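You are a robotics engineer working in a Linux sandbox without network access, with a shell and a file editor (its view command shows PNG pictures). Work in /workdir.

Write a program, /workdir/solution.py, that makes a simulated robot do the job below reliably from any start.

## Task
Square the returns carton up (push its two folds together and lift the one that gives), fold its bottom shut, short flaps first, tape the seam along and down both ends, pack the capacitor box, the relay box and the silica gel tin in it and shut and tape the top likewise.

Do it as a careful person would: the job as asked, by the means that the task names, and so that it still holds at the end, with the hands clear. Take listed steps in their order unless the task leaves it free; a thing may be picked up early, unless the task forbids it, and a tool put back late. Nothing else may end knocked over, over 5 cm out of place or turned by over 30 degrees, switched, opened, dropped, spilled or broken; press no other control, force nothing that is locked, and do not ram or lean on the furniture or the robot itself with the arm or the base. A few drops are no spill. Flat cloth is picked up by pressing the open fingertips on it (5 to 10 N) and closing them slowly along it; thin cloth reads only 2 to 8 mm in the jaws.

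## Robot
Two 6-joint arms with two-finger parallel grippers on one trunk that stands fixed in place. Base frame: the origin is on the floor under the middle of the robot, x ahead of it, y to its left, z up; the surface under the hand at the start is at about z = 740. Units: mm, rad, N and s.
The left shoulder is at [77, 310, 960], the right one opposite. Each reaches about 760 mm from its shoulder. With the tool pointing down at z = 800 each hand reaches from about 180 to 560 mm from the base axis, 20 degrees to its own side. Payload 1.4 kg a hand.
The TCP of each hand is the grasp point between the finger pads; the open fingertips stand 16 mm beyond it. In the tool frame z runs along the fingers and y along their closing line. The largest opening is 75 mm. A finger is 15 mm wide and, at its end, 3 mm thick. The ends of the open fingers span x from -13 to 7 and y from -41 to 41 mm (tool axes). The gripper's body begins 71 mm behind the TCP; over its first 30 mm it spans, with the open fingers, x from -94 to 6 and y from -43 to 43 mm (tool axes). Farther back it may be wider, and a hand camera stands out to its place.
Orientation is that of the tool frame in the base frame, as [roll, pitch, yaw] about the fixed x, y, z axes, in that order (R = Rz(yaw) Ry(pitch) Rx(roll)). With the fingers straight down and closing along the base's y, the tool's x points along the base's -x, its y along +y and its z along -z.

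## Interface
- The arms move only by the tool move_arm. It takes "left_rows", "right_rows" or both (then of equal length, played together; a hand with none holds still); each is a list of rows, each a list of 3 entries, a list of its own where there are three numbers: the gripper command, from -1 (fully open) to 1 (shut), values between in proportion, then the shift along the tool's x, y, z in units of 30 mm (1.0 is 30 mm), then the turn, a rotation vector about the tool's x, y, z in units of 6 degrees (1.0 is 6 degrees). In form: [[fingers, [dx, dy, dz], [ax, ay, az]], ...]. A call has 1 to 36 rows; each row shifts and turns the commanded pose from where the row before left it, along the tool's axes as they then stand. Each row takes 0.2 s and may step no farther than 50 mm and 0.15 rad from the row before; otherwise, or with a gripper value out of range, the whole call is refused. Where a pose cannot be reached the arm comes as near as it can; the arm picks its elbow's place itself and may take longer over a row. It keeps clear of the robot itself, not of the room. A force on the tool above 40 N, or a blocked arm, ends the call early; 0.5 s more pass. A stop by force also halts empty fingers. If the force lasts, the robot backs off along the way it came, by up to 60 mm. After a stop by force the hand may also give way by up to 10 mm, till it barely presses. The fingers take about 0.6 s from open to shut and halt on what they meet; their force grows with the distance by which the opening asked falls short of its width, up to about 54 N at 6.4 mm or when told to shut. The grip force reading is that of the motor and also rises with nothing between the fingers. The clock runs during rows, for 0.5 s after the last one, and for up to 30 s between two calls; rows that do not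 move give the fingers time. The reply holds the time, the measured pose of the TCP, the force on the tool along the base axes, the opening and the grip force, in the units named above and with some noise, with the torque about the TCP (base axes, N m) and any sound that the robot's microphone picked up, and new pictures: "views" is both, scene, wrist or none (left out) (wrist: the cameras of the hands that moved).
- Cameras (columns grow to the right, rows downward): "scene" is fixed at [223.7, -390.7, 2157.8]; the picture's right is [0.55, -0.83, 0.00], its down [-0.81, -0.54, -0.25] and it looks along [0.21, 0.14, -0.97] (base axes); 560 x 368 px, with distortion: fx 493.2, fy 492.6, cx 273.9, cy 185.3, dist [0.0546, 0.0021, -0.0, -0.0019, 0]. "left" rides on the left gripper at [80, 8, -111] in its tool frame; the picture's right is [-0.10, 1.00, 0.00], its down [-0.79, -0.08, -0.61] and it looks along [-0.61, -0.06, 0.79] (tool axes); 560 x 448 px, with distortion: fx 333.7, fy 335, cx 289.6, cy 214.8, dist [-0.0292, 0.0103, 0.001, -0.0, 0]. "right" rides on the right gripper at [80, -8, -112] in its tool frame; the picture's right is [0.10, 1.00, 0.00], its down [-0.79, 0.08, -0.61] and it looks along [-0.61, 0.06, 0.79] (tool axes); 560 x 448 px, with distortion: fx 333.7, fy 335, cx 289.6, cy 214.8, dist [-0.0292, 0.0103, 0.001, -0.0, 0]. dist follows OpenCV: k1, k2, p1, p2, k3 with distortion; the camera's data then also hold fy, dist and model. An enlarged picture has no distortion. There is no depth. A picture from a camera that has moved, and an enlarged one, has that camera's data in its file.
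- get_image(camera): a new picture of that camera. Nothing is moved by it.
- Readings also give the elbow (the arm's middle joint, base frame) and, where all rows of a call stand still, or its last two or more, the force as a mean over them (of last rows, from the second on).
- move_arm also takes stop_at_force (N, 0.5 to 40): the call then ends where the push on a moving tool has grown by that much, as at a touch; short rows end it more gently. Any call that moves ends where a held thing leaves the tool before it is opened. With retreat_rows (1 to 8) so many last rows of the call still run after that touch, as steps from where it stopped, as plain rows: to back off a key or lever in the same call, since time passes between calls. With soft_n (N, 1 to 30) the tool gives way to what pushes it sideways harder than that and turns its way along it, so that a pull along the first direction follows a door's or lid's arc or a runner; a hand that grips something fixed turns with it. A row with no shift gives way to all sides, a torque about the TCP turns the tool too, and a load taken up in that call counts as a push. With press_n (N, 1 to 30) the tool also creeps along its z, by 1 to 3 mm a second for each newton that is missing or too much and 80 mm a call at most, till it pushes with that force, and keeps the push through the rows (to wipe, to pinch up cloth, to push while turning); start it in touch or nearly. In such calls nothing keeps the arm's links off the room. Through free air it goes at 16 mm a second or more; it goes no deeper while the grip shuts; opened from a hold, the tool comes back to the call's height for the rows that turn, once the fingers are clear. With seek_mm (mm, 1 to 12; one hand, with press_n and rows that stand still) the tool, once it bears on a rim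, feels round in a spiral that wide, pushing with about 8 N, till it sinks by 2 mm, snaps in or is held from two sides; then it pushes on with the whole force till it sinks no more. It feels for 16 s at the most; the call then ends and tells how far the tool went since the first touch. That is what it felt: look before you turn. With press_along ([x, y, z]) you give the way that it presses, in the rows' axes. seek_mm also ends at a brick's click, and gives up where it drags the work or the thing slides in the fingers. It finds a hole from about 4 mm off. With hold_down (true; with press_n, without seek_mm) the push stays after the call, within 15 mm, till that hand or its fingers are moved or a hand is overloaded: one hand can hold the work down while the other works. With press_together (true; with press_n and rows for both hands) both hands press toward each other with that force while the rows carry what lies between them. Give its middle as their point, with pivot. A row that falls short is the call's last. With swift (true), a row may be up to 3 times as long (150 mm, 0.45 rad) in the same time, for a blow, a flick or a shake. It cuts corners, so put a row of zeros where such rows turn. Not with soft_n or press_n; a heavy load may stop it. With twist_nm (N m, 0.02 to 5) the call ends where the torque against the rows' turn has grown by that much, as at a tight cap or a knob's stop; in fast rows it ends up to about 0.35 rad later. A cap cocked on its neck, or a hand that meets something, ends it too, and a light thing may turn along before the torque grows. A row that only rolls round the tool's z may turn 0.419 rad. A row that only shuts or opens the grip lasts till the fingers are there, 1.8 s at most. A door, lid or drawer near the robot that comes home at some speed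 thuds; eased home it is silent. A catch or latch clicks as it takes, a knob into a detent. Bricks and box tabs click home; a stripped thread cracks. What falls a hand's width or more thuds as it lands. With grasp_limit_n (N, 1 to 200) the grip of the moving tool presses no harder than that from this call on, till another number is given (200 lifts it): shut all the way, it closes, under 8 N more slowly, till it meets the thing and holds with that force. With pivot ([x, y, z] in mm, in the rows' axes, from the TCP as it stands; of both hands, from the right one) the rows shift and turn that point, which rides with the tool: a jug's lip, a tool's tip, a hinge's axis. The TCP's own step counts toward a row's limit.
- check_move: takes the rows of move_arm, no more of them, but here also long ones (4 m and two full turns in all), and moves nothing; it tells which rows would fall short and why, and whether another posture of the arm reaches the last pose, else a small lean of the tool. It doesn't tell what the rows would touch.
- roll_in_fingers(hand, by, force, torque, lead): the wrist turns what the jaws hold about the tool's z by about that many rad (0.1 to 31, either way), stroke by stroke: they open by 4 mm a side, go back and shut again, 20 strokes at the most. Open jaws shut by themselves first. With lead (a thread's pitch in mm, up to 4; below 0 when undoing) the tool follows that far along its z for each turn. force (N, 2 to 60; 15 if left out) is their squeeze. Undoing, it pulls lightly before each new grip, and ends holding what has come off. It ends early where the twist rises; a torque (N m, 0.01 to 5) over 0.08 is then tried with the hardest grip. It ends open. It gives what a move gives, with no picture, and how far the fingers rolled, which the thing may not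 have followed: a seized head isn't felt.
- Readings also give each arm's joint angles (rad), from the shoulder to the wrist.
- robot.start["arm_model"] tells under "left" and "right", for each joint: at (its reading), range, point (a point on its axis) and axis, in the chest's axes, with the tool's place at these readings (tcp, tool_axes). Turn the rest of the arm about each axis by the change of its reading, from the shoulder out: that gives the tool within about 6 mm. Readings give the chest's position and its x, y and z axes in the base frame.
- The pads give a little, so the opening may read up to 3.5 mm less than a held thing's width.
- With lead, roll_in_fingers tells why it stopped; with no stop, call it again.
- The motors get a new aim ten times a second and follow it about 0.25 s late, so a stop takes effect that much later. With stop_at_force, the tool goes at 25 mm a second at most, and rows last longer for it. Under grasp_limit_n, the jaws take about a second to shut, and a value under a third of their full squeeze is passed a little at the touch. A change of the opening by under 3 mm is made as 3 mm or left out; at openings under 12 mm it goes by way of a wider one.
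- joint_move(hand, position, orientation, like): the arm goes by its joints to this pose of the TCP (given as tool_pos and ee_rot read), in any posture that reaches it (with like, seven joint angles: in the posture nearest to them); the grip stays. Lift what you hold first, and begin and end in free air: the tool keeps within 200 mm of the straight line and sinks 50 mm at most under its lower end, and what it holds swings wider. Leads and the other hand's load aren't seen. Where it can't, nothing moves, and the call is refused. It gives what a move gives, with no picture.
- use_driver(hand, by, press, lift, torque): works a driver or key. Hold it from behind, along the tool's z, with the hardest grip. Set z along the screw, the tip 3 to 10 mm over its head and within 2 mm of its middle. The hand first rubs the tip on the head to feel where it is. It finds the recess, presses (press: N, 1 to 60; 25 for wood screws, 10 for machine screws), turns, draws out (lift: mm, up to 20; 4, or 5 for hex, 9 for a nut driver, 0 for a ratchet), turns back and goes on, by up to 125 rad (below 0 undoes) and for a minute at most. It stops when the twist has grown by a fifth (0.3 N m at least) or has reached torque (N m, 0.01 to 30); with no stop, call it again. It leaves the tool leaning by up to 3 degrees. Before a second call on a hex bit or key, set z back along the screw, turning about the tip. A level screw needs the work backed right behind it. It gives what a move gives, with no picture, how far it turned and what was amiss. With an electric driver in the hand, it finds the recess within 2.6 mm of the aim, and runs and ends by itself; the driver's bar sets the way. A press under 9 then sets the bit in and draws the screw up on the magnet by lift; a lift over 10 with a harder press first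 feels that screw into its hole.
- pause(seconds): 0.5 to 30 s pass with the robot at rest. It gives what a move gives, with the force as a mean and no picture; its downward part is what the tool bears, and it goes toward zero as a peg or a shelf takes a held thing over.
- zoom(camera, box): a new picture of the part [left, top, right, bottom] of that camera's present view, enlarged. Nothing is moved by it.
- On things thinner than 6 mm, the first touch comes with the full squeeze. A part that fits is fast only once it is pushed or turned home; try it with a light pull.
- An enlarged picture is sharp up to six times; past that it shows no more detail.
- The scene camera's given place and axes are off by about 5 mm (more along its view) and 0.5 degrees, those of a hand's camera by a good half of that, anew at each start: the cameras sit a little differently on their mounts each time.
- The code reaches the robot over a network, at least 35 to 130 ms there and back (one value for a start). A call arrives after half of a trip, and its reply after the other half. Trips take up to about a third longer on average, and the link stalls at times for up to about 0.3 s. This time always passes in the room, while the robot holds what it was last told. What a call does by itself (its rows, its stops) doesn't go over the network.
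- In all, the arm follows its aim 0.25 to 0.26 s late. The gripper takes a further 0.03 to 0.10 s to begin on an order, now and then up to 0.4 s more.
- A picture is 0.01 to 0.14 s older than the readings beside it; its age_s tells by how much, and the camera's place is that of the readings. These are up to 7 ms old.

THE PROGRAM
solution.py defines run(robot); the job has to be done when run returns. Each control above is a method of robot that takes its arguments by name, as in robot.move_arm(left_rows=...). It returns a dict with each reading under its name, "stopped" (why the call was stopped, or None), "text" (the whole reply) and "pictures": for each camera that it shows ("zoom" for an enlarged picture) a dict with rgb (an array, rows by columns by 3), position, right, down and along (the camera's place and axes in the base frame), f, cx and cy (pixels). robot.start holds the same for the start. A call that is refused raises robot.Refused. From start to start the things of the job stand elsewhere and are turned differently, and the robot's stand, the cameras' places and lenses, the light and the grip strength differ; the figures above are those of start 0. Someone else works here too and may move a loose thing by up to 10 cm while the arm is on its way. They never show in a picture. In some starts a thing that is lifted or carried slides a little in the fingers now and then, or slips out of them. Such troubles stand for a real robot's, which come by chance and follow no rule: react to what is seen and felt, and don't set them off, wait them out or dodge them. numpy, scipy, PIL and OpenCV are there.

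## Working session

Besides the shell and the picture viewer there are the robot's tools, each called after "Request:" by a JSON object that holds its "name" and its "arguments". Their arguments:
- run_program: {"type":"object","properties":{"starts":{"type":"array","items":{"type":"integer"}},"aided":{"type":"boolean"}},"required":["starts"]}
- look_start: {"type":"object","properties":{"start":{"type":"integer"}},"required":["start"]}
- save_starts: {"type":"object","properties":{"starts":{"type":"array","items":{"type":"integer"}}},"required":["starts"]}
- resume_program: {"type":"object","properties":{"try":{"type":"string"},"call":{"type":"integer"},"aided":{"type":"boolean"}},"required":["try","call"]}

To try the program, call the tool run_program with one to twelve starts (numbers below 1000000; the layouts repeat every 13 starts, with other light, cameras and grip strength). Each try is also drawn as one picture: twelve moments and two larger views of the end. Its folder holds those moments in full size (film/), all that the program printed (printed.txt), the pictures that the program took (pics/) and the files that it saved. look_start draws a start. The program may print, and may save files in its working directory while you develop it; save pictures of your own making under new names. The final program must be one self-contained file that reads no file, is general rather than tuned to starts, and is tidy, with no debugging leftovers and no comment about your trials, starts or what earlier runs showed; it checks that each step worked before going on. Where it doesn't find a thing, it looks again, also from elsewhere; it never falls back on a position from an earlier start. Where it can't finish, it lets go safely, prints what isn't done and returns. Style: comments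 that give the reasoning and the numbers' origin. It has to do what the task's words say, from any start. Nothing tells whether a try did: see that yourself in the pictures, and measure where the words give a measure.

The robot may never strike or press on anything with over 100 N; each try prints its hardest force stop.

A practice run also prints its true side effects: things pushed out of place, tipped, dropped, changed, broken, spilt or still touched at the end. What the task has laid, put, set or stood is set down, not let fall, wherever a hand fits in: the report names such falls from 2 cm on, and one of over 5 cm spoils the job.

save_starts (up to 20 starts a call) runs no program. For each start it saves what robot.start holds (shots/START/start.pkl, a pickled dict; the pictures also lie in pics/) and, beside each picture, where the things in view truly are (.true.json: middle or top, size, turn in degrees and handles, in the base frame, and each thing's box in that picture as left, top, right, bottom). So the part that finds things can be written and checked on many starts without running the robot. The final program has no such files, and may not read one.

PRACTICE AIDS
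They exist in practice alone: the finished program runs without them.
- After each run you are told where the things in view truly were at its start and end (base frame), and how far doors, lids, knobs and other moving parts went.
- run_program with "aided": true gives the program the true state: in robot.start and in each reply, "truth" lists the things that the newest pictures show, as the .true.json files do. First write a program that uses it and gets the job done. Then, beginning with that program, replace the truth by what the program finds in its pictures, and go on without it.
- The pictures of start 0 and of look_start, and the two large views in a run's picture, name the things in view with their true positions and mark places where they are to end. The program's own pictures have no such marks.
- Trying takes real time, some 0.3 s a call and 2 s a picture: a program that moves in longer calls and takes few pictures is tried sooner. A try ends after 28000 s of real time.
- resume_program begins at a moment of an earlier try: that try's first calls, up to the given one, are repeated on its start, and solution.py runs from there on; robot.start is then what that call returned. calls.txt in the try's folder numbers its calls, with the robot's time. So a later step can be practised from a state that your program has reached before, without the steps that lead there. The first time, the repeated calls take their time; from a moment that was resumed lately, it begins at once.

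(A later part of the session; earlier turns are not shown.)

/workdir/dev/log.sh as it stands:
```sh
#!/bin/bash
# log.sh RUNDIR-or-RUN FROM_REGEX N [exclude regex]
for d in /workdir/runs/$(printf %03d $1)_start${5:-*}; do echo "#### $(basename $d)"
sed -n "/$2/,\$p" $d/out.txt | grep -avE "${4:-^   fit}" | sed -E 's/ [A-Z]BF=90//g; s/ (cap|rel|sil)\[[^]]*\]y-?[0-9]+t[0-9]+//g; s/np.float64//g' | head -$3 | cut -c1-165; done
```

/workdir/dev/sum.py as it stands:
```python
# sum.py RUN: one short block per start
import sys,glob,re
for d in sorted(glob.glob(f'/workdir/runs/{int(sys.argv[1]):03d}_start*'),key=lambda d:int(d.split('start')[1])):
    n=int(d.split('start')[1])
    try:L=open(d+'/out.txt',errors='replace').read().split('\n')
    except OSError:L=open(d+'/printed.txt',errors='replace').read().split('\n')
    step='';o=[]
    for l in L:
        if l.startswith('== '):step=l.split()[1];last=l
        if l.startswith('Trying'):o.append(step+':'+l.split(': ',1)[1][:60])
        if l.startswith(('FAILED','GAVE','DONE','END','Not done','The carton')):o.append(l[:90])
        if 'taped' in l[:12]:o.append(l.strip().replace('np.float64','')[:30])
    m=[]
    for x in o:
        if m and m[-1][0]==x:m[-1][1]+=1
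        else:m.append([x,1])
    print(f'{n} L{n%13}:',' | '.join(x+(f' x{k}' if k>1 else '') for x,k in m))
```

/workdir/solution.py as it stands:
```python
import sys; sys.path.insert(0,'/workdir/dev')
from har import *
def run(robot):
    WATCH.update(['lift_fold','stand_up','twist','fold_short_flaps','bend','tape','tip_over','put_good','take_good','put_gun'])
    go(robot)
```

```bash
cd /workdir; export OMP_NUM_THREADS=1; python3 dev/mock.py 6 | tail -3; grep -aE "==|Trying|FAILED|Error" /tmp/mock/out.txt | cut -c1-100 | tr '\n' ';' | cut -c1-900; sed -i 's/go(robot)/go(robot,last=3)/' solution.py; python3 -m pyflakes --version 2>/dev/null; python3 -m pylint --version 2>/dev/null | head -1
```

```text
WARN reach left 0.02 [-35.8  54.9  38.5  31.4 -31.2  33.6]   after   take_flaps:103 t=1
WARN reach left 0.02 [-33.9  55.   38.3  32.3 -32.7  34.8]   after   twist:136 t=107 | 
mock end GAVE UP tape the bottom
== 0 find the things call=0 t=0 real=0 cpu=0;== 1 open the carton call=15 t=15 real=3 cpu=3;== 2 stand it up call=36 t=76 real=4 cpu=4;== 3 square it up call=43 t=97 real=5 cpu=5;== 4 fold the bottom's short flaps call=52 t=117 real=6 cpu=6;== 5 fold the bottom's far flap call=57 t=135 real=6 cpu=7;== 6 fold the bottom's near flap call=71 t=169 real=7 cpu=7;== 7 tape the bottom call=80 t=188 real=7 cpu=7;Trying to tape the bottom: the hands cannot get at the carton to shift it.;Trying to tape the bottom: the hands cannot get at the carton to shift it.;Trying to tape the bottom: the hands cannot get at the carton to shift it.;Trying to tape the bottom: the hands cannot get at the carton to shift it.;Trying to tape the bottom: the hands cannot get at the carton to shift it.;
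```

Request:
{"name": "run_program", "arguments": {"starts": [39,46], "aided": true}}

```text
start 39: the program ran to its end; ended at 194 s after 94 calls; force stops 0; side effects: none; picture: runs/069_start39/film.png
truly, at the start (base frame, mm): returns carton middle [520.0, -148.0, 742.0], turned -115.0 degrees; capacitor box middle [608.0, 157.0, 769.0], turned 88.0 degrees; returns carton inside top [480.0, -129.0, 828.0], turned -115.0 degrees; relay box middle [476.0, 171.0, 766.0], turned -70.0 degrees; silica gel tin middle [333.0, 102.0, 767.0], turned -41.0 degrees; returns carton back bottom flap middle [364.0, -262.0, 752.0], turned to 0.0 degrees (shut 90.0, open 0.0); returns carton front bottom flap middle [435.0, -108.0, 742.0], turned to 0.0 degrees (shut 90.0, open 0.0); returns carton left bottom flap middle [453.0, -78.0, 749.0], turned to 0.0 degrees (shut 90.0, open 0.0); returns carton back wall middle [449.0, -302.0, 752.0], turned to 178.0 degrees (shut 90.0, open 0.0); returns carton left wall middle [535.0, -116.0, 749.0], turned to 2.0 degrees (shut 90.0, open 0.0); returns carton back top flap middle [534.0, -341.0, 752.0], turned to 0.0 degrees (shut 90.0, open 0.0); returns carton front top flap middle [605.0, -187.0, 742.0], turned to 0.0 degrees (shut 90.0, open 0.0); returns carton left top flap middle [617.0, -154.0, 749.0], turned to 0.0 degrees (shut 90.0, open 0.0); returns board middle [474.0, 170.0, 744.0], turned -70.0 degrees
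truly, at the end (base frame, mm): returns carton middle [365.0, -221.0, 876.0], turned -80.0 degrees; capacitor box middle [608.0, 157.0, 769.0], turned 88.0 degrees; returns carton inside top [450.0, -206.0, 921.0], turned -80.0 degrees; relay box middle [476.0, 171.0, 766.0], turned -70.0 degrees; silica gel tin middle [333.0, 102.0, 767.0], turned -41.0 degrees; returns carton front bottom flap middle [364.0, -221.0, 970.0], turned to -1.0 degrees (shut 90.0, open 0.0); returns carton right bottom flap middle [471.0, -327.0, 966.0], turned to -1.0 degrees (shut 90.0, open 0.0); returns carton right wall middle [471.0, -326.0, 876.0], turned to 89.9 degrees (shut 90.0, open 0.0); returns carton right top flap middle [471.0, -326.0, 787.0], turned to 0.3 degrees (shut 90.0, open 0.0); returns carton front top flap middle [365.0, -221.0, 783.0], turned to 0.5 degrees (shut 90.0, open 0.0); returns carton back bottom flap middle [534.0, -191.0, 970.0], turned to 2.1 degrees (shut 90.0, open 0.0); returns carton left bottom flap middle [429.0, -86.0, 966.0], turned to -0.1 degrees (shut 90.0, open 0.0); returns board middle [474.0, 170.0, 744.0], turned -70.0 degrees; returns carton back wall middle [536.0, -191.0, 876.0], turned to 90.1 degrees (shut 90.0, open 0.0); returns carton left wall middle [429.0, -86.0, 876.0], turned to 89.9 degrees (shut 90.0, open 0.0); red tape gun middle [473.0, -597.0, 769.0], turned -4.0 degrees
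truly, parts that move: returns carton back bottom flap turns from 90 (shut) to 0 (open) degrees: 0 at the start, -10.8 to 16.9 on the way, 2.1 at the end; returns carton front bottom flap turns from 90 (shut) to 0 (open) degrees: 0 at the start, -8.9 to 0.3 on the way, -1 at the end; returns carton left bottom flap turns from 90 (shut) to 0 (open) degrees: 0 at the start, -0.1 to 0.3 on the way, -0.1 at the end; returns carton back wall turns from 90 (shut) to 0 (open) degrees: 178 at the start, 55.9 to 178 on the way, 90.1 at the end; returns carton left wall turns from 90 (shut) to 0 (open) degrees: 2 at the start, 2 to 124.1 on the way, 89.9 at the end; returns carton back top flap turns from 90 (shut) to 0 (open) degrees: 0 at the start, 0 to 0 on the way, -0 at the end; returns carton front top flap turns from 90 (shut) to 0 (open) degrees: 0 at the start, 0 to 5.6 on the way, 0.5 at the end; returns carton left top flap turns from 90 (shut) to 0 (open) degrees: 0 at the start, 0 to 1.4 on the way, -0 at the end

start 46: the program ran to its end; ended at 526 s after 282 calls; force stops 0; side effects: none; picture: runs/069_start46/film.png
truly, at the start (base frame, mm): returns carton middle [315.0, -110.0, 742.0], turned -92.0 degrees; capacitor box middle [507.0, 168.0, 769.0], turned -67.0 degrees; returns carton inside top [271.0, -108.0, 828.0], turned -92.0 degrees; relay box middle [387.0, 141.0, 766.0], turned -81.0 degrees; silica gel tin middle [274.0, 119.0, 771.0], turned 143.0 degrees; returns board middle [385.0, 141.0, 744.0], turned -81.0 degrees; returns carton left wall middle [317.0, -74.0, 749.0], turned to 2.0 degrees (shut 90.0, open 0.0); returns carton left bottom flap middle [227.0, -71.0, 749.0], turned to 0.0 degrees (shut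 90.0, open 0.0); returns carton left top flap middle [406.0, -78.0, 749.0], turned to 0.0 degrees (shut 90.0, open 0.0); returns carton front bottom flap middle [222.0, -106.0, 742.0], turned to 0.0 degrees (shut 90.0, open 0.0); returns carton front top flap middle [409.0, -113.0, 742.0], turned to 0.0 degrees (shut 90.0, open 0.0); returns carton back wall middle [309.0, -279.0, 752.0], turned to 178.0 degrees (shut 90.0, open 0.0); returns carton back bottom flap middle [215.0, -276.0, 752.0], turned to 0.0 degrees (shut 90.0, open 0.0); returns carton back top flap middle [403.0, -283.0, 752.0], turned to 0.0 degrees (shut 90.0, open 0.0)
truly, at the end (base frame, mm): returns carton middle [373.0, -182.0, 876.0], turned -77.0 degrees; capacitor box middle [507.0, 168.0, 769.0], turned -67.0 degrees; returns carton inside top [457.0, -163.0, 921.0], turned -77.0 degrees; relay box middle [387.0, 141.0, 766.0], turned -81.0 degrees; silica gel tin middle [274.0, 119.0, 771.0], turned 143.0 degrees; returns carton right bottom flap middle [485.0, -289.0, 966.0], turned to -1.3 degrees (shut 90.0, open 0.0); returns carton front bottom flap middle [372.0, -182.0, 970.0], turned to -0.4 degrees (shut 90.0, open 0.0); returns carton right wall middle [485.0, -288.0, 876.0], turned to 85.6 degrees (shut 90.0, open 0.0); returns carton left bottom flap middle [432.0, -49.0, 966.0], turned to -1.5 degrees (shut 90.0, open 0.0); returns carton right top flap middle [485.0, -288.0, 787.0], turned to -0.0 degrees (shut 90.0, open 0.0); returns carton front top flap middle [373.0, -182.0, 783.0], turned to 0.1 degrees (shut 90.0, open 0.0); returns board middle [385.0, 141.0, 744.0], turned -81.0 degrees; returns carton left wall middle [432.0, -50.0, 876.0], turned to 85.6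 degrees (shut 90.0, open 0.0); red tape gun middle [361.0, -605.0, 769.0], turned -8.0 degrees; returns carton back bottom flap middle [545.0, -156.0, 970.0], turned to -0.7 degrees (shut 90.0, open 0.0); returns carton back wall middle [544.0, -156.0, 876.0], turned to 94.4 degrees (shut 90.0, open 0.0)
truly, parts that move: returns carton left wall turns from 90 (shut) to 0 (open) degrees: 2 at the start, 2 to 125.4 on the way, 85.6 at the end; returns carton left bottom flap turns from 90 (shut) to 0 (open) degrees: 0 at the start, -6.5 to 0.1 on the way, -1.5 at the end; returns carton left top flap turns from 90 (shut) to 0 (open) degrees: 0 at the start, 0 to 0.4 on the way, 0.3 at the end; returns carton front bottom flap turns from 90 (shut) to 0 (open) degrees: 0 at the start, -11.7 to 0.2 on the way, -0.4 at the end; returns carton front top flap turns from 90 (shut) to 0 (open) degrees: 0 at the start, -0.9 to 5.8 on the way, 0.1 at the end; returns carton back wall turns from 90 (shut) to 0 (open) degrees: 178 at the start, 54.6 to 178 on the way, 94.4 at the end; returns carton back bottom flap turns from 90 (shut) to 0 (open) degrees: 0 at the start, -9.5 to 15.1 on the way, -0.7 at the end; returns carton back top flap turns from 90 (shut) to 0 (open) degrees: 0 at the start, -1.1 to 0.4 on the way, 0.4 at the end
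```

```bash
cd /workdir; python3 dev/sum.py 69; dev/log.sh 69 '== 1' 62 '^   fit|^   T|travel|slide|back_off|land:' 46; grep -aE "look|shove|WARN" /tmp/mock/out.txt | tail -14 | head -6
```

```text
39 L0: END t=193
46 L7: 1:the carton's fold did not give. x4 | 3:a flap is not in the jaws. | END t=526
#### 069_start46
== 1 open the carton call=20 t=26 real=32 cpu=3
  shove C(460,-280,y2,p0,s2) -> C(460,-280,y2,p0,s2) [(array([-208.,    0.,    2.]), array([ 0.2,  0.4, -0.9])), (array([208.,   0.,   2.]), array([ 0.1,  0. , -1. ]
   land left 752
   land right 739
  look t=58 C(417,-226,y-4,p0,s2)
  shove C(460,-280,y2,p0,s2) -> C(460,-280,y2,p0,s2) [(array([-208.,    0.,    2.]), array([ 0.2,  0.4, -0.9])), (array([208.,   0.,   2.]), array([ 0.1,  0. , -1. ]
   land left 752
   land right 739
  look t=83 C(456,-278,y3,p0,s2)
   land left 749
   land right 742
  lift_fold:78 t=96 | l [439 -57 750] e=[-1 11 -7] F=[1 4 0] | r [ 470 -458  741] e=[  2 -23   4] F=[ 1 -8  4]
  lift_fold:94 t=99 | l [444 -35 788] e=[ 0 -1 -2] F=[-4  1  0] | r [ 467 -479  782] e=[ 0  1 -1] F=[ 4 -1 -1]
  look t=102 C(455,-259,y4,p0,s-0)
Trying to open the carton: the carton's fold did not give.
  look t=108 C(454,-257,y4,p0,s2)
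  shove C(500,-300,y2,p0,s2) -> C(500,-300,y2,p0,s2) [(array([-208.,    0.,    2.]), array([ 0.5,  0.4, -0.7])), (array([208.,   0.,   2.]), array([ 0.1,  0.4, -0.9]
   land left 755
   land right 746
  look t=130 C(454,-238,y3,p0,s2)
  shove C(500,-300,y2,p0,s2) -> C(500,-300,y2,p0,s2) [(array([-208.,  -56.,    2.]), array([ 0.2,  0.4, -0.9])), (array([208., -56.,   2.]), array([ 0.1,  0. , -1. ]
   land left 753
   land right 739
  look t=156 C(498,-298,y3,p0,s2)
   land left 750
   land right 742
  lift_fold:78 t=170 | l [481 -78 752] e=[ 1  6 -5] F=[-2  4  0] | r [ 517 -479  741] e=[  5 -25   3] F=[  1 -10   3]
  lift_fold:94 t=172 | l [487 -56 789] e=[ 1  0 -2] F=[ 2 -1 -1] | r [ 513 -501  781] e=[ 2  1 -2] F=[ 0  1 -1]
  look t=175 C(498,-279,y5,p0,s0)
Trying to open the carton: the carton's fold did not give.
  look t=181 C(497,-281,y4,p0,s2)
   land left 749
   land right 742
  lift_fold:78 t=202 | l [472 -61 750] e=[-2 11 -8] F=[1 3 0] | r [ 517 -461  741] e=[  3 -24   4] F=[ 0 -7  4]
  lift_fold:94 t=204 | l [477 -40 791] e=[ 0 -2  0] F=[ 2 -1  0] | r [ 513 -484  781] e=[-1  0 -2] F=[-1  0  0]
  look t=206 C(494,-262,y6,p0,s0)
Trying to open the carton: the carton's fold did not give.
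  look t=212 C(493,-262,y5,p0,s2)
  shove C(500,-300,y2,p0,s2) -> C(500,-300,y2,p0,s2) [(array([-208.,    0.,    2.]), array([ 0.5,  0.4, -0.7])), (array([208.,   0.,   2.]), array([ 0.1,  0.4, -0.9]
   land left 755
   land right 746
  look t=236 C(493,-239,y4,p0,s2)
  shove C(500,-300,y2,p0,s2) -> C(500,-300,y2,p0,s2) [(array([-208.,  -56.,    2.]), array([ 0.6,  0. , -0.8])), (array([208., -56.,   2.]), array([ 0.1,  0. , -1. ]
   land left 747
   land right 739
  look t=254 C(492,-227,y3,p0,s2)
  shove C(500,-300,y2,p0,s2) -> C(500,-300,y2,p0,s2) [(array([-208.,   56.,    2.]), array([ 0.5,  0.4, -0.7])), (array([208.,  56.,   2.]), array([ 0.1,  0.4, -0.9]
   land left 757
   land right 745
  look t=273 C(497,-200,y4,p0,s2)
  shove C(500,-300,y2,p0,s2) -> C(499,-250,y3,p0,s2) [(array([-208.,  104.,    2.]), array([ 0.2,  0.4, -0.9])), (array([208., 104.,   2.]), array([ 0.1,  0.4, -0.9]
   land left 753
   land right 747
  look t=301 C(499,-248,y3,p0,s2)
  shove C(500,-300,y2,p0,s2) -> C(500,-300,y2,p0,s2) [(array([-208.,  104.,    2.]), array([ 0.5,  0.4, -0.7])), (array([208., 104.,   2.]), array([ 0.1,  0.4, -0.9]
   land left 757
   land right 748
  look t=322 C(503,-206,y5,p0,s2)
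  shove C(500,-300,y2,p0,s2) -> C(500,-300,y2,p0,s2) [(array([-208.,    0.,    2.]), array([ 0.2,  0.4, -0.9])), (array([208.,   0.,   2.]), array([ 0.1,  0.4, -0.9]
   land left 752
   land right 745
  look t=350 C(500,-301,y2,p0,s2)
WARN reach left 0.02 [-35.8  54.9  38.5  31.4 -31.2  33.6]
WARN reach left 0.02 [-33.9  55.   38.3  32.3 -32.7  34.8]
  look t=117 C(480,-165,y11,p90,s90)
  look t=135 C(480,-165,y11,p90,s90)
  look t=169 C(480,-165,y11,p90,s90)
  look t=188 C(480,-165,y11,p90,s90)
```

```bash
cd /workdir; wc -l src/*.py dev/*.py; cat solution.py; ls runs | tail -5
```

```text
   175 src/a_geometry.py
   191 src/b_motion.py
   181 src/c_things.py
   334 src/d_pictures.py
   165 src/e_eyes.py
   189 src/f_job.py
   319 src/g_folding.py
   158 src/h_taping.py
   132 src/i_packing.py
    81 src/j_job.py
     6 dev/ck.py
    68 dev/dbg.py
    68 dev/geo.py
    50 dev/gn.py
   105 dev/har.py
    61 dev/kin.py
    11 dev/lay.py
   219 dev/lib.py
    50 dev/mock.py
    17 dev/mont.py
    45 dev/sq.py
    62 dev/st.py
    77 dev/steps.py
    18 dev/stiff.py
     6 dev/sub.py
    17 dev/sum.py
    21 dev/tp.py
    15 dev/trace.py
    68 dev/up.py
  2909 total
import sys; sys.path.insert(0,'/workdir/dev')
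from har import *
def run(robot):
    WATCH.update(['lift_fold','stand_up','twist','fold_short_flaps','bend','tape','tip_over','put_good','take_good','put_gun'])
    go(robot,last=3)
068_start48
068_start49
068_start50
069_start39
069_start46
```

```bash
cd /workdir; cat src/a_geometry.py src/b_motion.py
```

```text
import functools
import itertools
import re

import cv2
import numpy as np
from scipy.optimize import least_squares, minimize
from scipy.spatial.transform import Rotation

# ----------------------------------------------------------------------------- geometry
# Lengths are in mm, forces in N. Joint angles are in rad, all other angles in degrees.
X, Y, Z = np.eye(3)
DEG = np.pi / 180
HANDS = ("left", "right")
SIDE = {"left": 1, "right": -1}
OTHER = {"left": "right", "right": "left"}
TABLE_Z = 740.0


def vec(*a):
    return np.array(a, float)


def unit(v):
    return v / np.linalg.norm(v)


def turn(axis, rad):
    """Rotation matrices about a unit axis, for one angle or an array of them."""
    k = np.array([[0, -axis[2], axis[1]], [axis[2], 0, -axis[0]], [-axis[1], axis[0], 0]])
    a = np.asarray(rad, float)[..., None, None]
    return np.eye(3) + np.sin(a) * k + (1 - np.cos(a)) * (k @ k)


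def rotvec(R):
    return Rotation.from_matrix(R).as_rotvec()


def wrap(degrees, period=360):
    return (degrees + period / 2) % period - period / 2


def stack(poses):
    """Poses (position, orientation) as one array of positions and one of orientations."""
    return [np.array(part) for part in zip(*poses)]


def down(heading=0.0, lean=0.0, side=0.0, roll=0.0):
    """Tool orientation. From straight down, the fingertips lean ahead along the heading and
    then to its left (side); roll turns the hand about its fingers."""
    straight = np.diag([-1.0, 1.0, -1.0])
    return turn(Z, heading * DEG) @ turn(X, side * DEG) @ turn(Y, -lean * DEG) @ straight @ turn(Z, roll * DEG)


# ----------------------------------------------------------------------------- the arms
# Link lengths and joint ranges are those of robot.start["arm_model"], written as a base
# yaw, three pitch joints, a wrist yaw and a wrist roll.
UPPER, FORE, WRIST = 264.0, vec(245, 0, 60), 74.0
FLANGE_TO_TCP = vec(44, 0, 166.3)
TOOL_AHEAD = np.array([[0, 0, 1], [0, 1, 0], [-1, 0, 0]], float)
LOW = vec(-2.58, -1.536, 0.035, -1.536, -1.536, -2.059)
HIGH = vec(2.58, 2.059, 3.054, 1.536, 1.536, 2.059)
# Joint stiffness in N m/rad, from the lag of the tool behind its command under known pushes.
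STIFFNESS = vec(280, 350, 350, 30, 11.5, 9)
FINGERTIP = vec(-3, 0, 16)


def shoulder(hand):
    return vec(60, 300 * SIDE[hand], 960)


def forward(hand, q):
    """Joint angles (..., 6) -> TCP, tool axes, a point on each joint's axis, those axes."""
    R1 = turn(Z, q[..., 0])
    p2 = shoulder(hand) + R1 @ vec(20, 0, 0)
    R2 = R1 @ turn(Y, q[..., 1])
    p3 = p2 + R2 @ (UPPER * Z)
    R3 = R2 @ turn(Y, q[..., 2] - np.pi / 2)
    p4 = p3 + R3 @ FORE
    R4 = R3 @ turn(Y, q[..., 3])
    p5 = p4 + R4 @ (WRIST * X)
    R5 = R4 @ turn(Z, q[..., 4])
    R = R5 @ turn(X, q[..., 5]) @ TOOL_AHEAD
    points = [shoulder(hand), p2, p3, p4, p5, p5]
    return p5 + R @ FLANGE_TO_TCP, R, points, [Z, R1 @ Y, R1 @ Y, R1 @ Y, R4 @ Z, R5 @ X]


def inverse(hand, p, R):
    """Poses -> joint angles (elbow up) and the margin: rad left to the nearest joint stop,
    or the spare reach in units of 200 mm. Below 0 the pose is out of reach."""
    w = p - R @ FLANGE_TO_TCP - shoulder(hand)
    base = np.arctan2(w[..., 1], w[..., 0])
    M = turn(Z, -base) @ R @ TOOL_AHEAD.T
    pitch = np.arctan2(-M[..., 2, 0], M[..., 0, 0])
    yaw = np.arcsin(np.clip(M[..., 1, 0], -1, 1))
    roll = np.arctan2(-M[..., 1, 2], M[..., 1, 1])
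    x = np.hypot(w[..., 0], w[..., 1]) - WRIST * np.cos(pitch) - 20
    z = w[..., 2] + WRIST * np.sin(pitch)
    reach, fore = np.hypot(x, z), np.linalg.norm(FORE)
    bend = np.arccos(np.clip((reach ** 2 - UPPER ** 2 - fore ** 2) / (2 * UPPER * fore), -1, 1))
    lift = np.arctan2(x, z) - np.arctan2(fore * np.sin(bend), UPPER + fore * np.cos(bend))
    elbow = bend + np.arctan2(FORE[2], FORE[0])
    q = np.stack([base, lift, elbow, wrap(pitch - lift - elbow + np.pi / 2, 2 * np.pi), yaw, roll], -1)
    return q, np.minimum(np.minimum(q - LOW, HIGH - q).min(-1), (UPPER + fore - 8 - reach) / 200)


def place(hand, R, point, where, force=None, weights=()):
    """The command that brings a point of the tool to a place. It lies so far beyond that the
    soft joints push with `force` there and bear the weights ((tool point, N), ...)."""
    p = where - R @ point
    loads = [(p + R @ at, newtons * Z) for at, newtons in weights] + ([] if force is None else [(where, force)])
    if not loads:
        return p, R
    q = inverse(hand, p, R)[0]
    points, axes = forward(hand, q)[2:]
    torque = sum((np.cross(axes, (at - np.array(points)) / 1000) @ f for at, f in loads))
    return forward(hand, q + torque / STIFFNESS)[:2]


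def tip(hand, R, where, force=None):
    return place(hand, R, FINGERTIP, where, force)


# ----------------------------------------------------------------------------- clearances
# The hand as balls (x, y, z, radius in the tool frame), from its given spans and from how
# its fingers and camera look in the pictures. The first four of a finger are its tip.
FINGER_BALLS = vec([-7, 1.5, 12, 4], [2, 1.5, 12, 4], [-14, 3, -6, 6], [0, 3, -6, 6], [-26, 5, -28, 8],
                   [-3, 7, -28, 9], [-50, 9, -50, 10], [-25, 10, -52, 13], [-5, 11, -52, 13], [-80, 10, -62, 12])
BODY_BALLS = vec(*[[x, y, -78, 14] for x in (-80, -44, -8) for y in (-32, 0, 32)],
                 *[[-44, 0, z, 31] for z in (-105, -135, -165)],
                 [-80, 0, -100, 18], [15, 0, -120, 9], [45, 0, -120, 9])
FINGERTIP_BALLS = [0, 1, 2, 3, 10, 11, 12, 13]
# (from joint, to joint, share of the way, radius) along wrist, forearm and upper arm
LINK_BALLS = ([(4, 3, t, 37) for t in (0.5, 1)] + [(3, 2, t, 38) for t in (0.2, 0.4, 0.6, 0.8)]
              + [(3, 2, 1, 48)] + [(2, 1, t, 44) for t in (0.3, 0.6, 0.9)])


def hand_balls(hand, grip):
    finger = FINGER_BALLS + vec(0, 18.75 * (1 - grip), 0, 0)
    return np.vstack([finger, finger * vec(1, -1, 1, 1), BODY_BALLS, [84, 8 * SIDE[hand], -117, 22]])


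def arm_balls(hand, q, tool_balls):
    """Centres (..., n, 3) and radii of the balls that stand for an arm with its hand."""
    p, R, joints, axes = forward(hand, q)
    tool = p[..., None, :] + tool_balls[:, :3] @ np.swapaxes(R, -1, -2)
    links = [joints[a] + (joints[b] - joints[a]) * t for a, b, t, _ in LINK_BALLS]
    motor = [joints[4] + axes[4] * out for out in (35, 62)]  # the wrist's yaw motor stands out by 90 mm
    radii = np.r_[tool_balls[:, 3], [r for *_, r in LINK_BALLS], 33, 33]
    return np.concatenate([tool, np.stack(links + motor, -2)], -2), radii


def box(centre, size, R=np.eye(3)):
    return np.array(centre, float), np.array(size, float) / 2, R


def box_gaps(balls, boxes):
    """For each ball, its distance from the nearest box (below 0: how deep it is inside)."""
    centres, radii = balls
    gaps = np.full(centres.shape[:-1], 1e3)
    for centre, half, R in boxes:
        d = np.abs((centres - centre) @ R) - half
        gaps = np.minimum(gaps, np.linalg.norm(np.maximum(d, 0), axis=-1) + np.minimum(d.max(-1), 0))
    return gaps - radii


def ball_gap(a, b):
    d = np.linalg.norm(a[0][..., :, None, :] - b[0][..., None, :, :], axis=-1)
    return (d - a[1][:, None] - b[1]).min((-1, -2))


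# The table; the robot's crossbar, as far out as check_move refuses the hand's camera; its mast;
# and the next table to the left, on which a heat sealer stands with its arm raised.
FIXED = [box((500, 0, TABLE_Z - 100), (3000, 3000, 200)), box((48, 0, 755), (236, 860, 210)),
         box((-35, 0, 1300), (70, 70, 900)), box((720, 990, TABLE_Z), (1000, 1000, 500))]


# ----------------------------------------------------------------------------- motion
NOTHING = np.zeros((0, 4))


class Trouble(Exception):
    """A step did not work out."""


class Arms:
    """Moves the two arms, and keeps track of the commanded poses that rows start from."""

    def __init__(self, robot):
        self.robot = robot
        self.reading = robot.start
        self.command = {h: self.pose(h) for h in HANDS}
        self.grip = {h: float(np.clip(1 - self.width(h) / 37.5, -1, 1)) for h in HANDS}
        self.load = dict.fromkeys(HANDS, NOTHING)  # balls of what a hand carries
        self.sounds = []
        self.random = np.random.default_rng(0)

    def pose(self, hand):
        R = Rotation.from_euler("xyz", self.reading[hand + "_ee_rot"]).as_matrix()
        return vec(*self.reading[hand + "_tool_pos"]), R

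    def point(self, hand, point=FINGERTIP):
        p, R = self.pose(hand)
        return p + R @ point

    def force(self, hand):
        return vec(*self.reading[hand + "_wrist_force"])

    def width(self, hand):
        return self.reading[hand + "_grip_width"]

    def joints(self, hand):
        return inverse(hand, *self.command[hand])[0]

    def balls(self, hand, q=None, grip=None):
        tool = np.vstack([hand_balls(hand, self.grip[hand] if grip is None else grip), self.load[hand]])
        return arm_balls(hand, self.joints(hand) if q is None else q, tool)

    def play(self, paths, settle=1, **options):
        """Runs paths (hand: one pose a row) together. Returns whether they ran to their end."""
        count = max(len(path) for path in paths.values()) + settle
        paths = {h: list(path) + [path[-1]] * (count - len(path)) for h, path in paths.items()}
        for first in range(0, count, 36):
            rows = {}
            for hand, path in paths.items():
                rows[hand + "_rows"] = []
                for p, R in path[first:first + 36]:
                    p0, R0 = self.command[hand]
                    rows[hand + "_rows"].append([self.grip[hand], (R0.T @ (p - p0) / 30).tolist(),
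                                                 (rotvec(R0.T @ R) / (6 * DEG)).tolist()])
                    self.command[hand] = p, R
            self.reading = self.robot.move_arm(**rows, **options)
            self.sounds += re.findall("rip|snap|thud", str(self.reading.get("heard")))
            if self.reading["stopped"] or "out of reach" in self.reading["text"]:
                for hand in paths:
                    self.command[hand] = self.pose(hand)
                return False
        return True

    def move(self, *stations, step=20.0, swing=0.1, settle=1, **options):
        """Straight lines through stations ({hand: pose}); the hands reach each one together.
        step (mm) and swing (rad) are the most that a row of 0.2 s covers."""
        paths = {h: [self.command[h]] for h in stations[0]}
        for station in stations:
            legs = {h: (p - paths[h][-1][0], rotvec(paths[h][-1][1].T @ R)) for h, (p, R) in station.items()}
            n = int(max(max(np.linalg.norm(d) / step, np.linalg.norm(w) / swing) for d, w in legs.values())) + 1
            for hand, (d, w) in legs.items():
                p, R = paths[hand][-1]
                paths[hand] += [(p + d * i / n, R @ Rotation.from_rotvec(w * i / n).as_matrix())
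                                for i in range(1, n + 1)]
        return self.play({h: path[1:] for h, path in paths.items()}, settle, **options)

    def wait(self, seconds):
        self.reading = self.robot.pause(seconds=seconds)

    def shifted(self, hand, by):
        p, R = self.command[hand]
        return p + by, R

    def fingers(self, grips, rows=3, **options):
        self.grip.update(grips)
        self.play({h: [self.command[h]] for h in grips}, rows - 1, **options)

    def land(self, hand, drop=50, force=6):
        """Lowers a hand until it meets something, and gives its fingertips' height as it is read."""
        self.move({hand: self.shifted(hand, -drop * Z)}, step=2.5, stop_at_force=force)
        return self.point(hand)[2]

    def room(self, hand, p, R, boxes, grip=None, other=None):
        """How comfortable poses are, in mm: the least of the clearance (the fingertips, which
        are to touch things, aside) and the reach margin, with 0.01 rad counted as 1 mm."""
        q, spare = inverse(hand, p, R)
        room, within = 100 * spare, spare > 0
        if within.any():
            balls = self.balls(hand, q[within], grip)
            gaps = np.delete(box_gaps(balls, boxes + FIXED), FINGERTIP_BALLS, -1).min(-1)
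            room[within] = np.minimum(room[within], gaps if other is None else np.minimum(gaps, ball_gap(balls, other) - 10))
        return room

    def least_room(self, hand, poses, boxes, grip=None, other=None):
        return self.room(hand, *stack(poses), boxes, grip, other).min()

    def easiest(self, hand, options, poses, boxes, grip=None, enough=10.0):
        """The first of the options whose poses leave enough room, or else the one that leaves most."""
        return max(options, key=lambda option: min(enough, self.least_room(hand, poses(option), boxes, grip)))

    def route(self, hand, goal, boxes, margin):
        """Joint angles of a way to `goal` that keeps clear of the boxes and the other arm:
        direct if it can be, else by a two-tree random search, then shortened."""
        start, other = self.joints(hand), self.balls(OTHER[hand])

        def clearance(q):
            balls = self.balls(hand, q)
            return np.minimum(box_gaps(balls, boxes + FIXED).min(-1), ball_gap(balls, other) - 10)

        ends = [(forward(hand, q)[0], clearance(q) - 2) for q in (start, goal)]

        def free(a, b):
            q = np.linspace(a, b, 2 + int(np.abs(b - a).max() / 0.035))
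            p = forward(hand, q)[0]
            # Near its ends the way may be as tight as those ends are.
            need = np.min([c + 0.2 * np.linalg.norm(p - e, axis=1) for e, c in ends], 0)
            return bool((clearance(q) >= np.minimum(need, margin)).all())

        trees = [[(start, None)], [(goal, None)]]
        way = [start, goal] if free(start, goal) else None
        for trial in range(1500):
            if way:
                break
            tree, far = trees[trial % 2], trees[1 - trial % 2]
            middle = start + (goal - start) * self.random.random()
            aim = np.clip(middle + self.random.normal(size=6) * vec(0.3, 0.4, 0.5, 0.6, 0.5, 0.5) * (1 + trial / 500),
                          LOW + 0.1, HIGH - vec(0.1, 0.1, 0.5, 0.1, 0.2, 0.1))
            aim[2], aim[4] = max(aim[2], 0.45), max(aim[4], -1.33)
            near = min(tree, key=lambda node: np.abs(node[0] - aim).sum())
            aim = near[0] + (aim - near[0]) * min(1.0, self.random.uniform(0.1, 0.7) / np.abs(aim - near[0]).max())
            if not free(near[0], aim):
                continue
            tree.append((aim, near))
            meet = min(far, key=lambda node: np.abs(node[0] - aim).sum())
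            if free(aim, meet[0]):
                halves = []
                for node in (tree[-1], meet):
                    halves.append([])
                    while node:
                        halves[-1].append(node[0])
                        node = node[1]
                way = (halves[0][::-1] + halves[1])[::-1 if trial % 2 else 1]
        if not way:
            raise Trouble("no clear way for the %s arm" % hand)
        for _ in range(30 if len(way) > 2 else 0):
            i, j = sorted(self.random.choice(len(way) - 1, 2, replace=False))
            a = way[i] + (way[i + 1] - way[i]) * self.random.random()
            b = way[j] + (way[j + 1] - way[j]) * self.random.random()
            if free(a, b):
                way = way[:i + 1] + [a, b] + way[j + 1:]
        return way

    def travel(self, goals, boxes, grips=None, margin=22.0, step=42.0):
        """Takes hands through free air to their goal poses, one after the other, or together
        where their ways allow it. The grips change before the hands set off."""
        start, ways = dict(self.command), {}
        wait = 2 * any(self.grip[hand] != grip for hand, grip in (grips or {}).items())
        self.grip.update(grips or {})
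        # A hand whose goal is still taken up by the other arm goes second.
        for hand in sorted(goals, key=lambda h: -ball_gap(self.balls(h, inverse(h, *goals[h])[0]), self.balls(OTHER[h]))):
            p, R = goals[hand]
            q, spare = inverse(hand, p, R)
            if spare < 0:
                raise Trouble("a pose is out of the %s arm's reach" % hand)
            way = self.route(hand, q, boxes, margin)
            fine = np.vstack([np.linspace(a, b, 2 + int(np.abs(b - a).max() / 0.004)) for a, b in zip(way, way[1:])])
            ps, Rs = forward(hand, fine)[:2]
            length = np.maximum(np.linalg.norm(np.diff(ps, axis=0), axis=1) / step,
                                np.linalg.norm(rotvec(np.swapaxes(Rs[:-1], 1, 2) @ Rs[1:]), axis=1) / 0.125)
            length = np.r_[0, np.cumsum(length)]
            marks = np.linspace(0, length[-1], 2 + int(length[-1]))[1:]
            ways[hand] = np.vstack([fine[[0] * wait], fine[np.searchsorted(length, marks[:-1])], q])
            self.command[hand] = p, R
        self.command = start
        count = max(len(q) for q in ways.values())
        both = [self.balls(h, q[np.minimum(np.arange(count), len(q) - 1)]) for h, q in ways.items()]
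        together = len(both) == 2 and ball_gap(*both).min() > 40
        for group in [list(ways)] if together else [[h] for h in ways]:
            if not self.play({h: list(zip(*forward(h, ways[h])[:2])) for h in group}):
                raise Trouble("an arm was stopped on its way")
```

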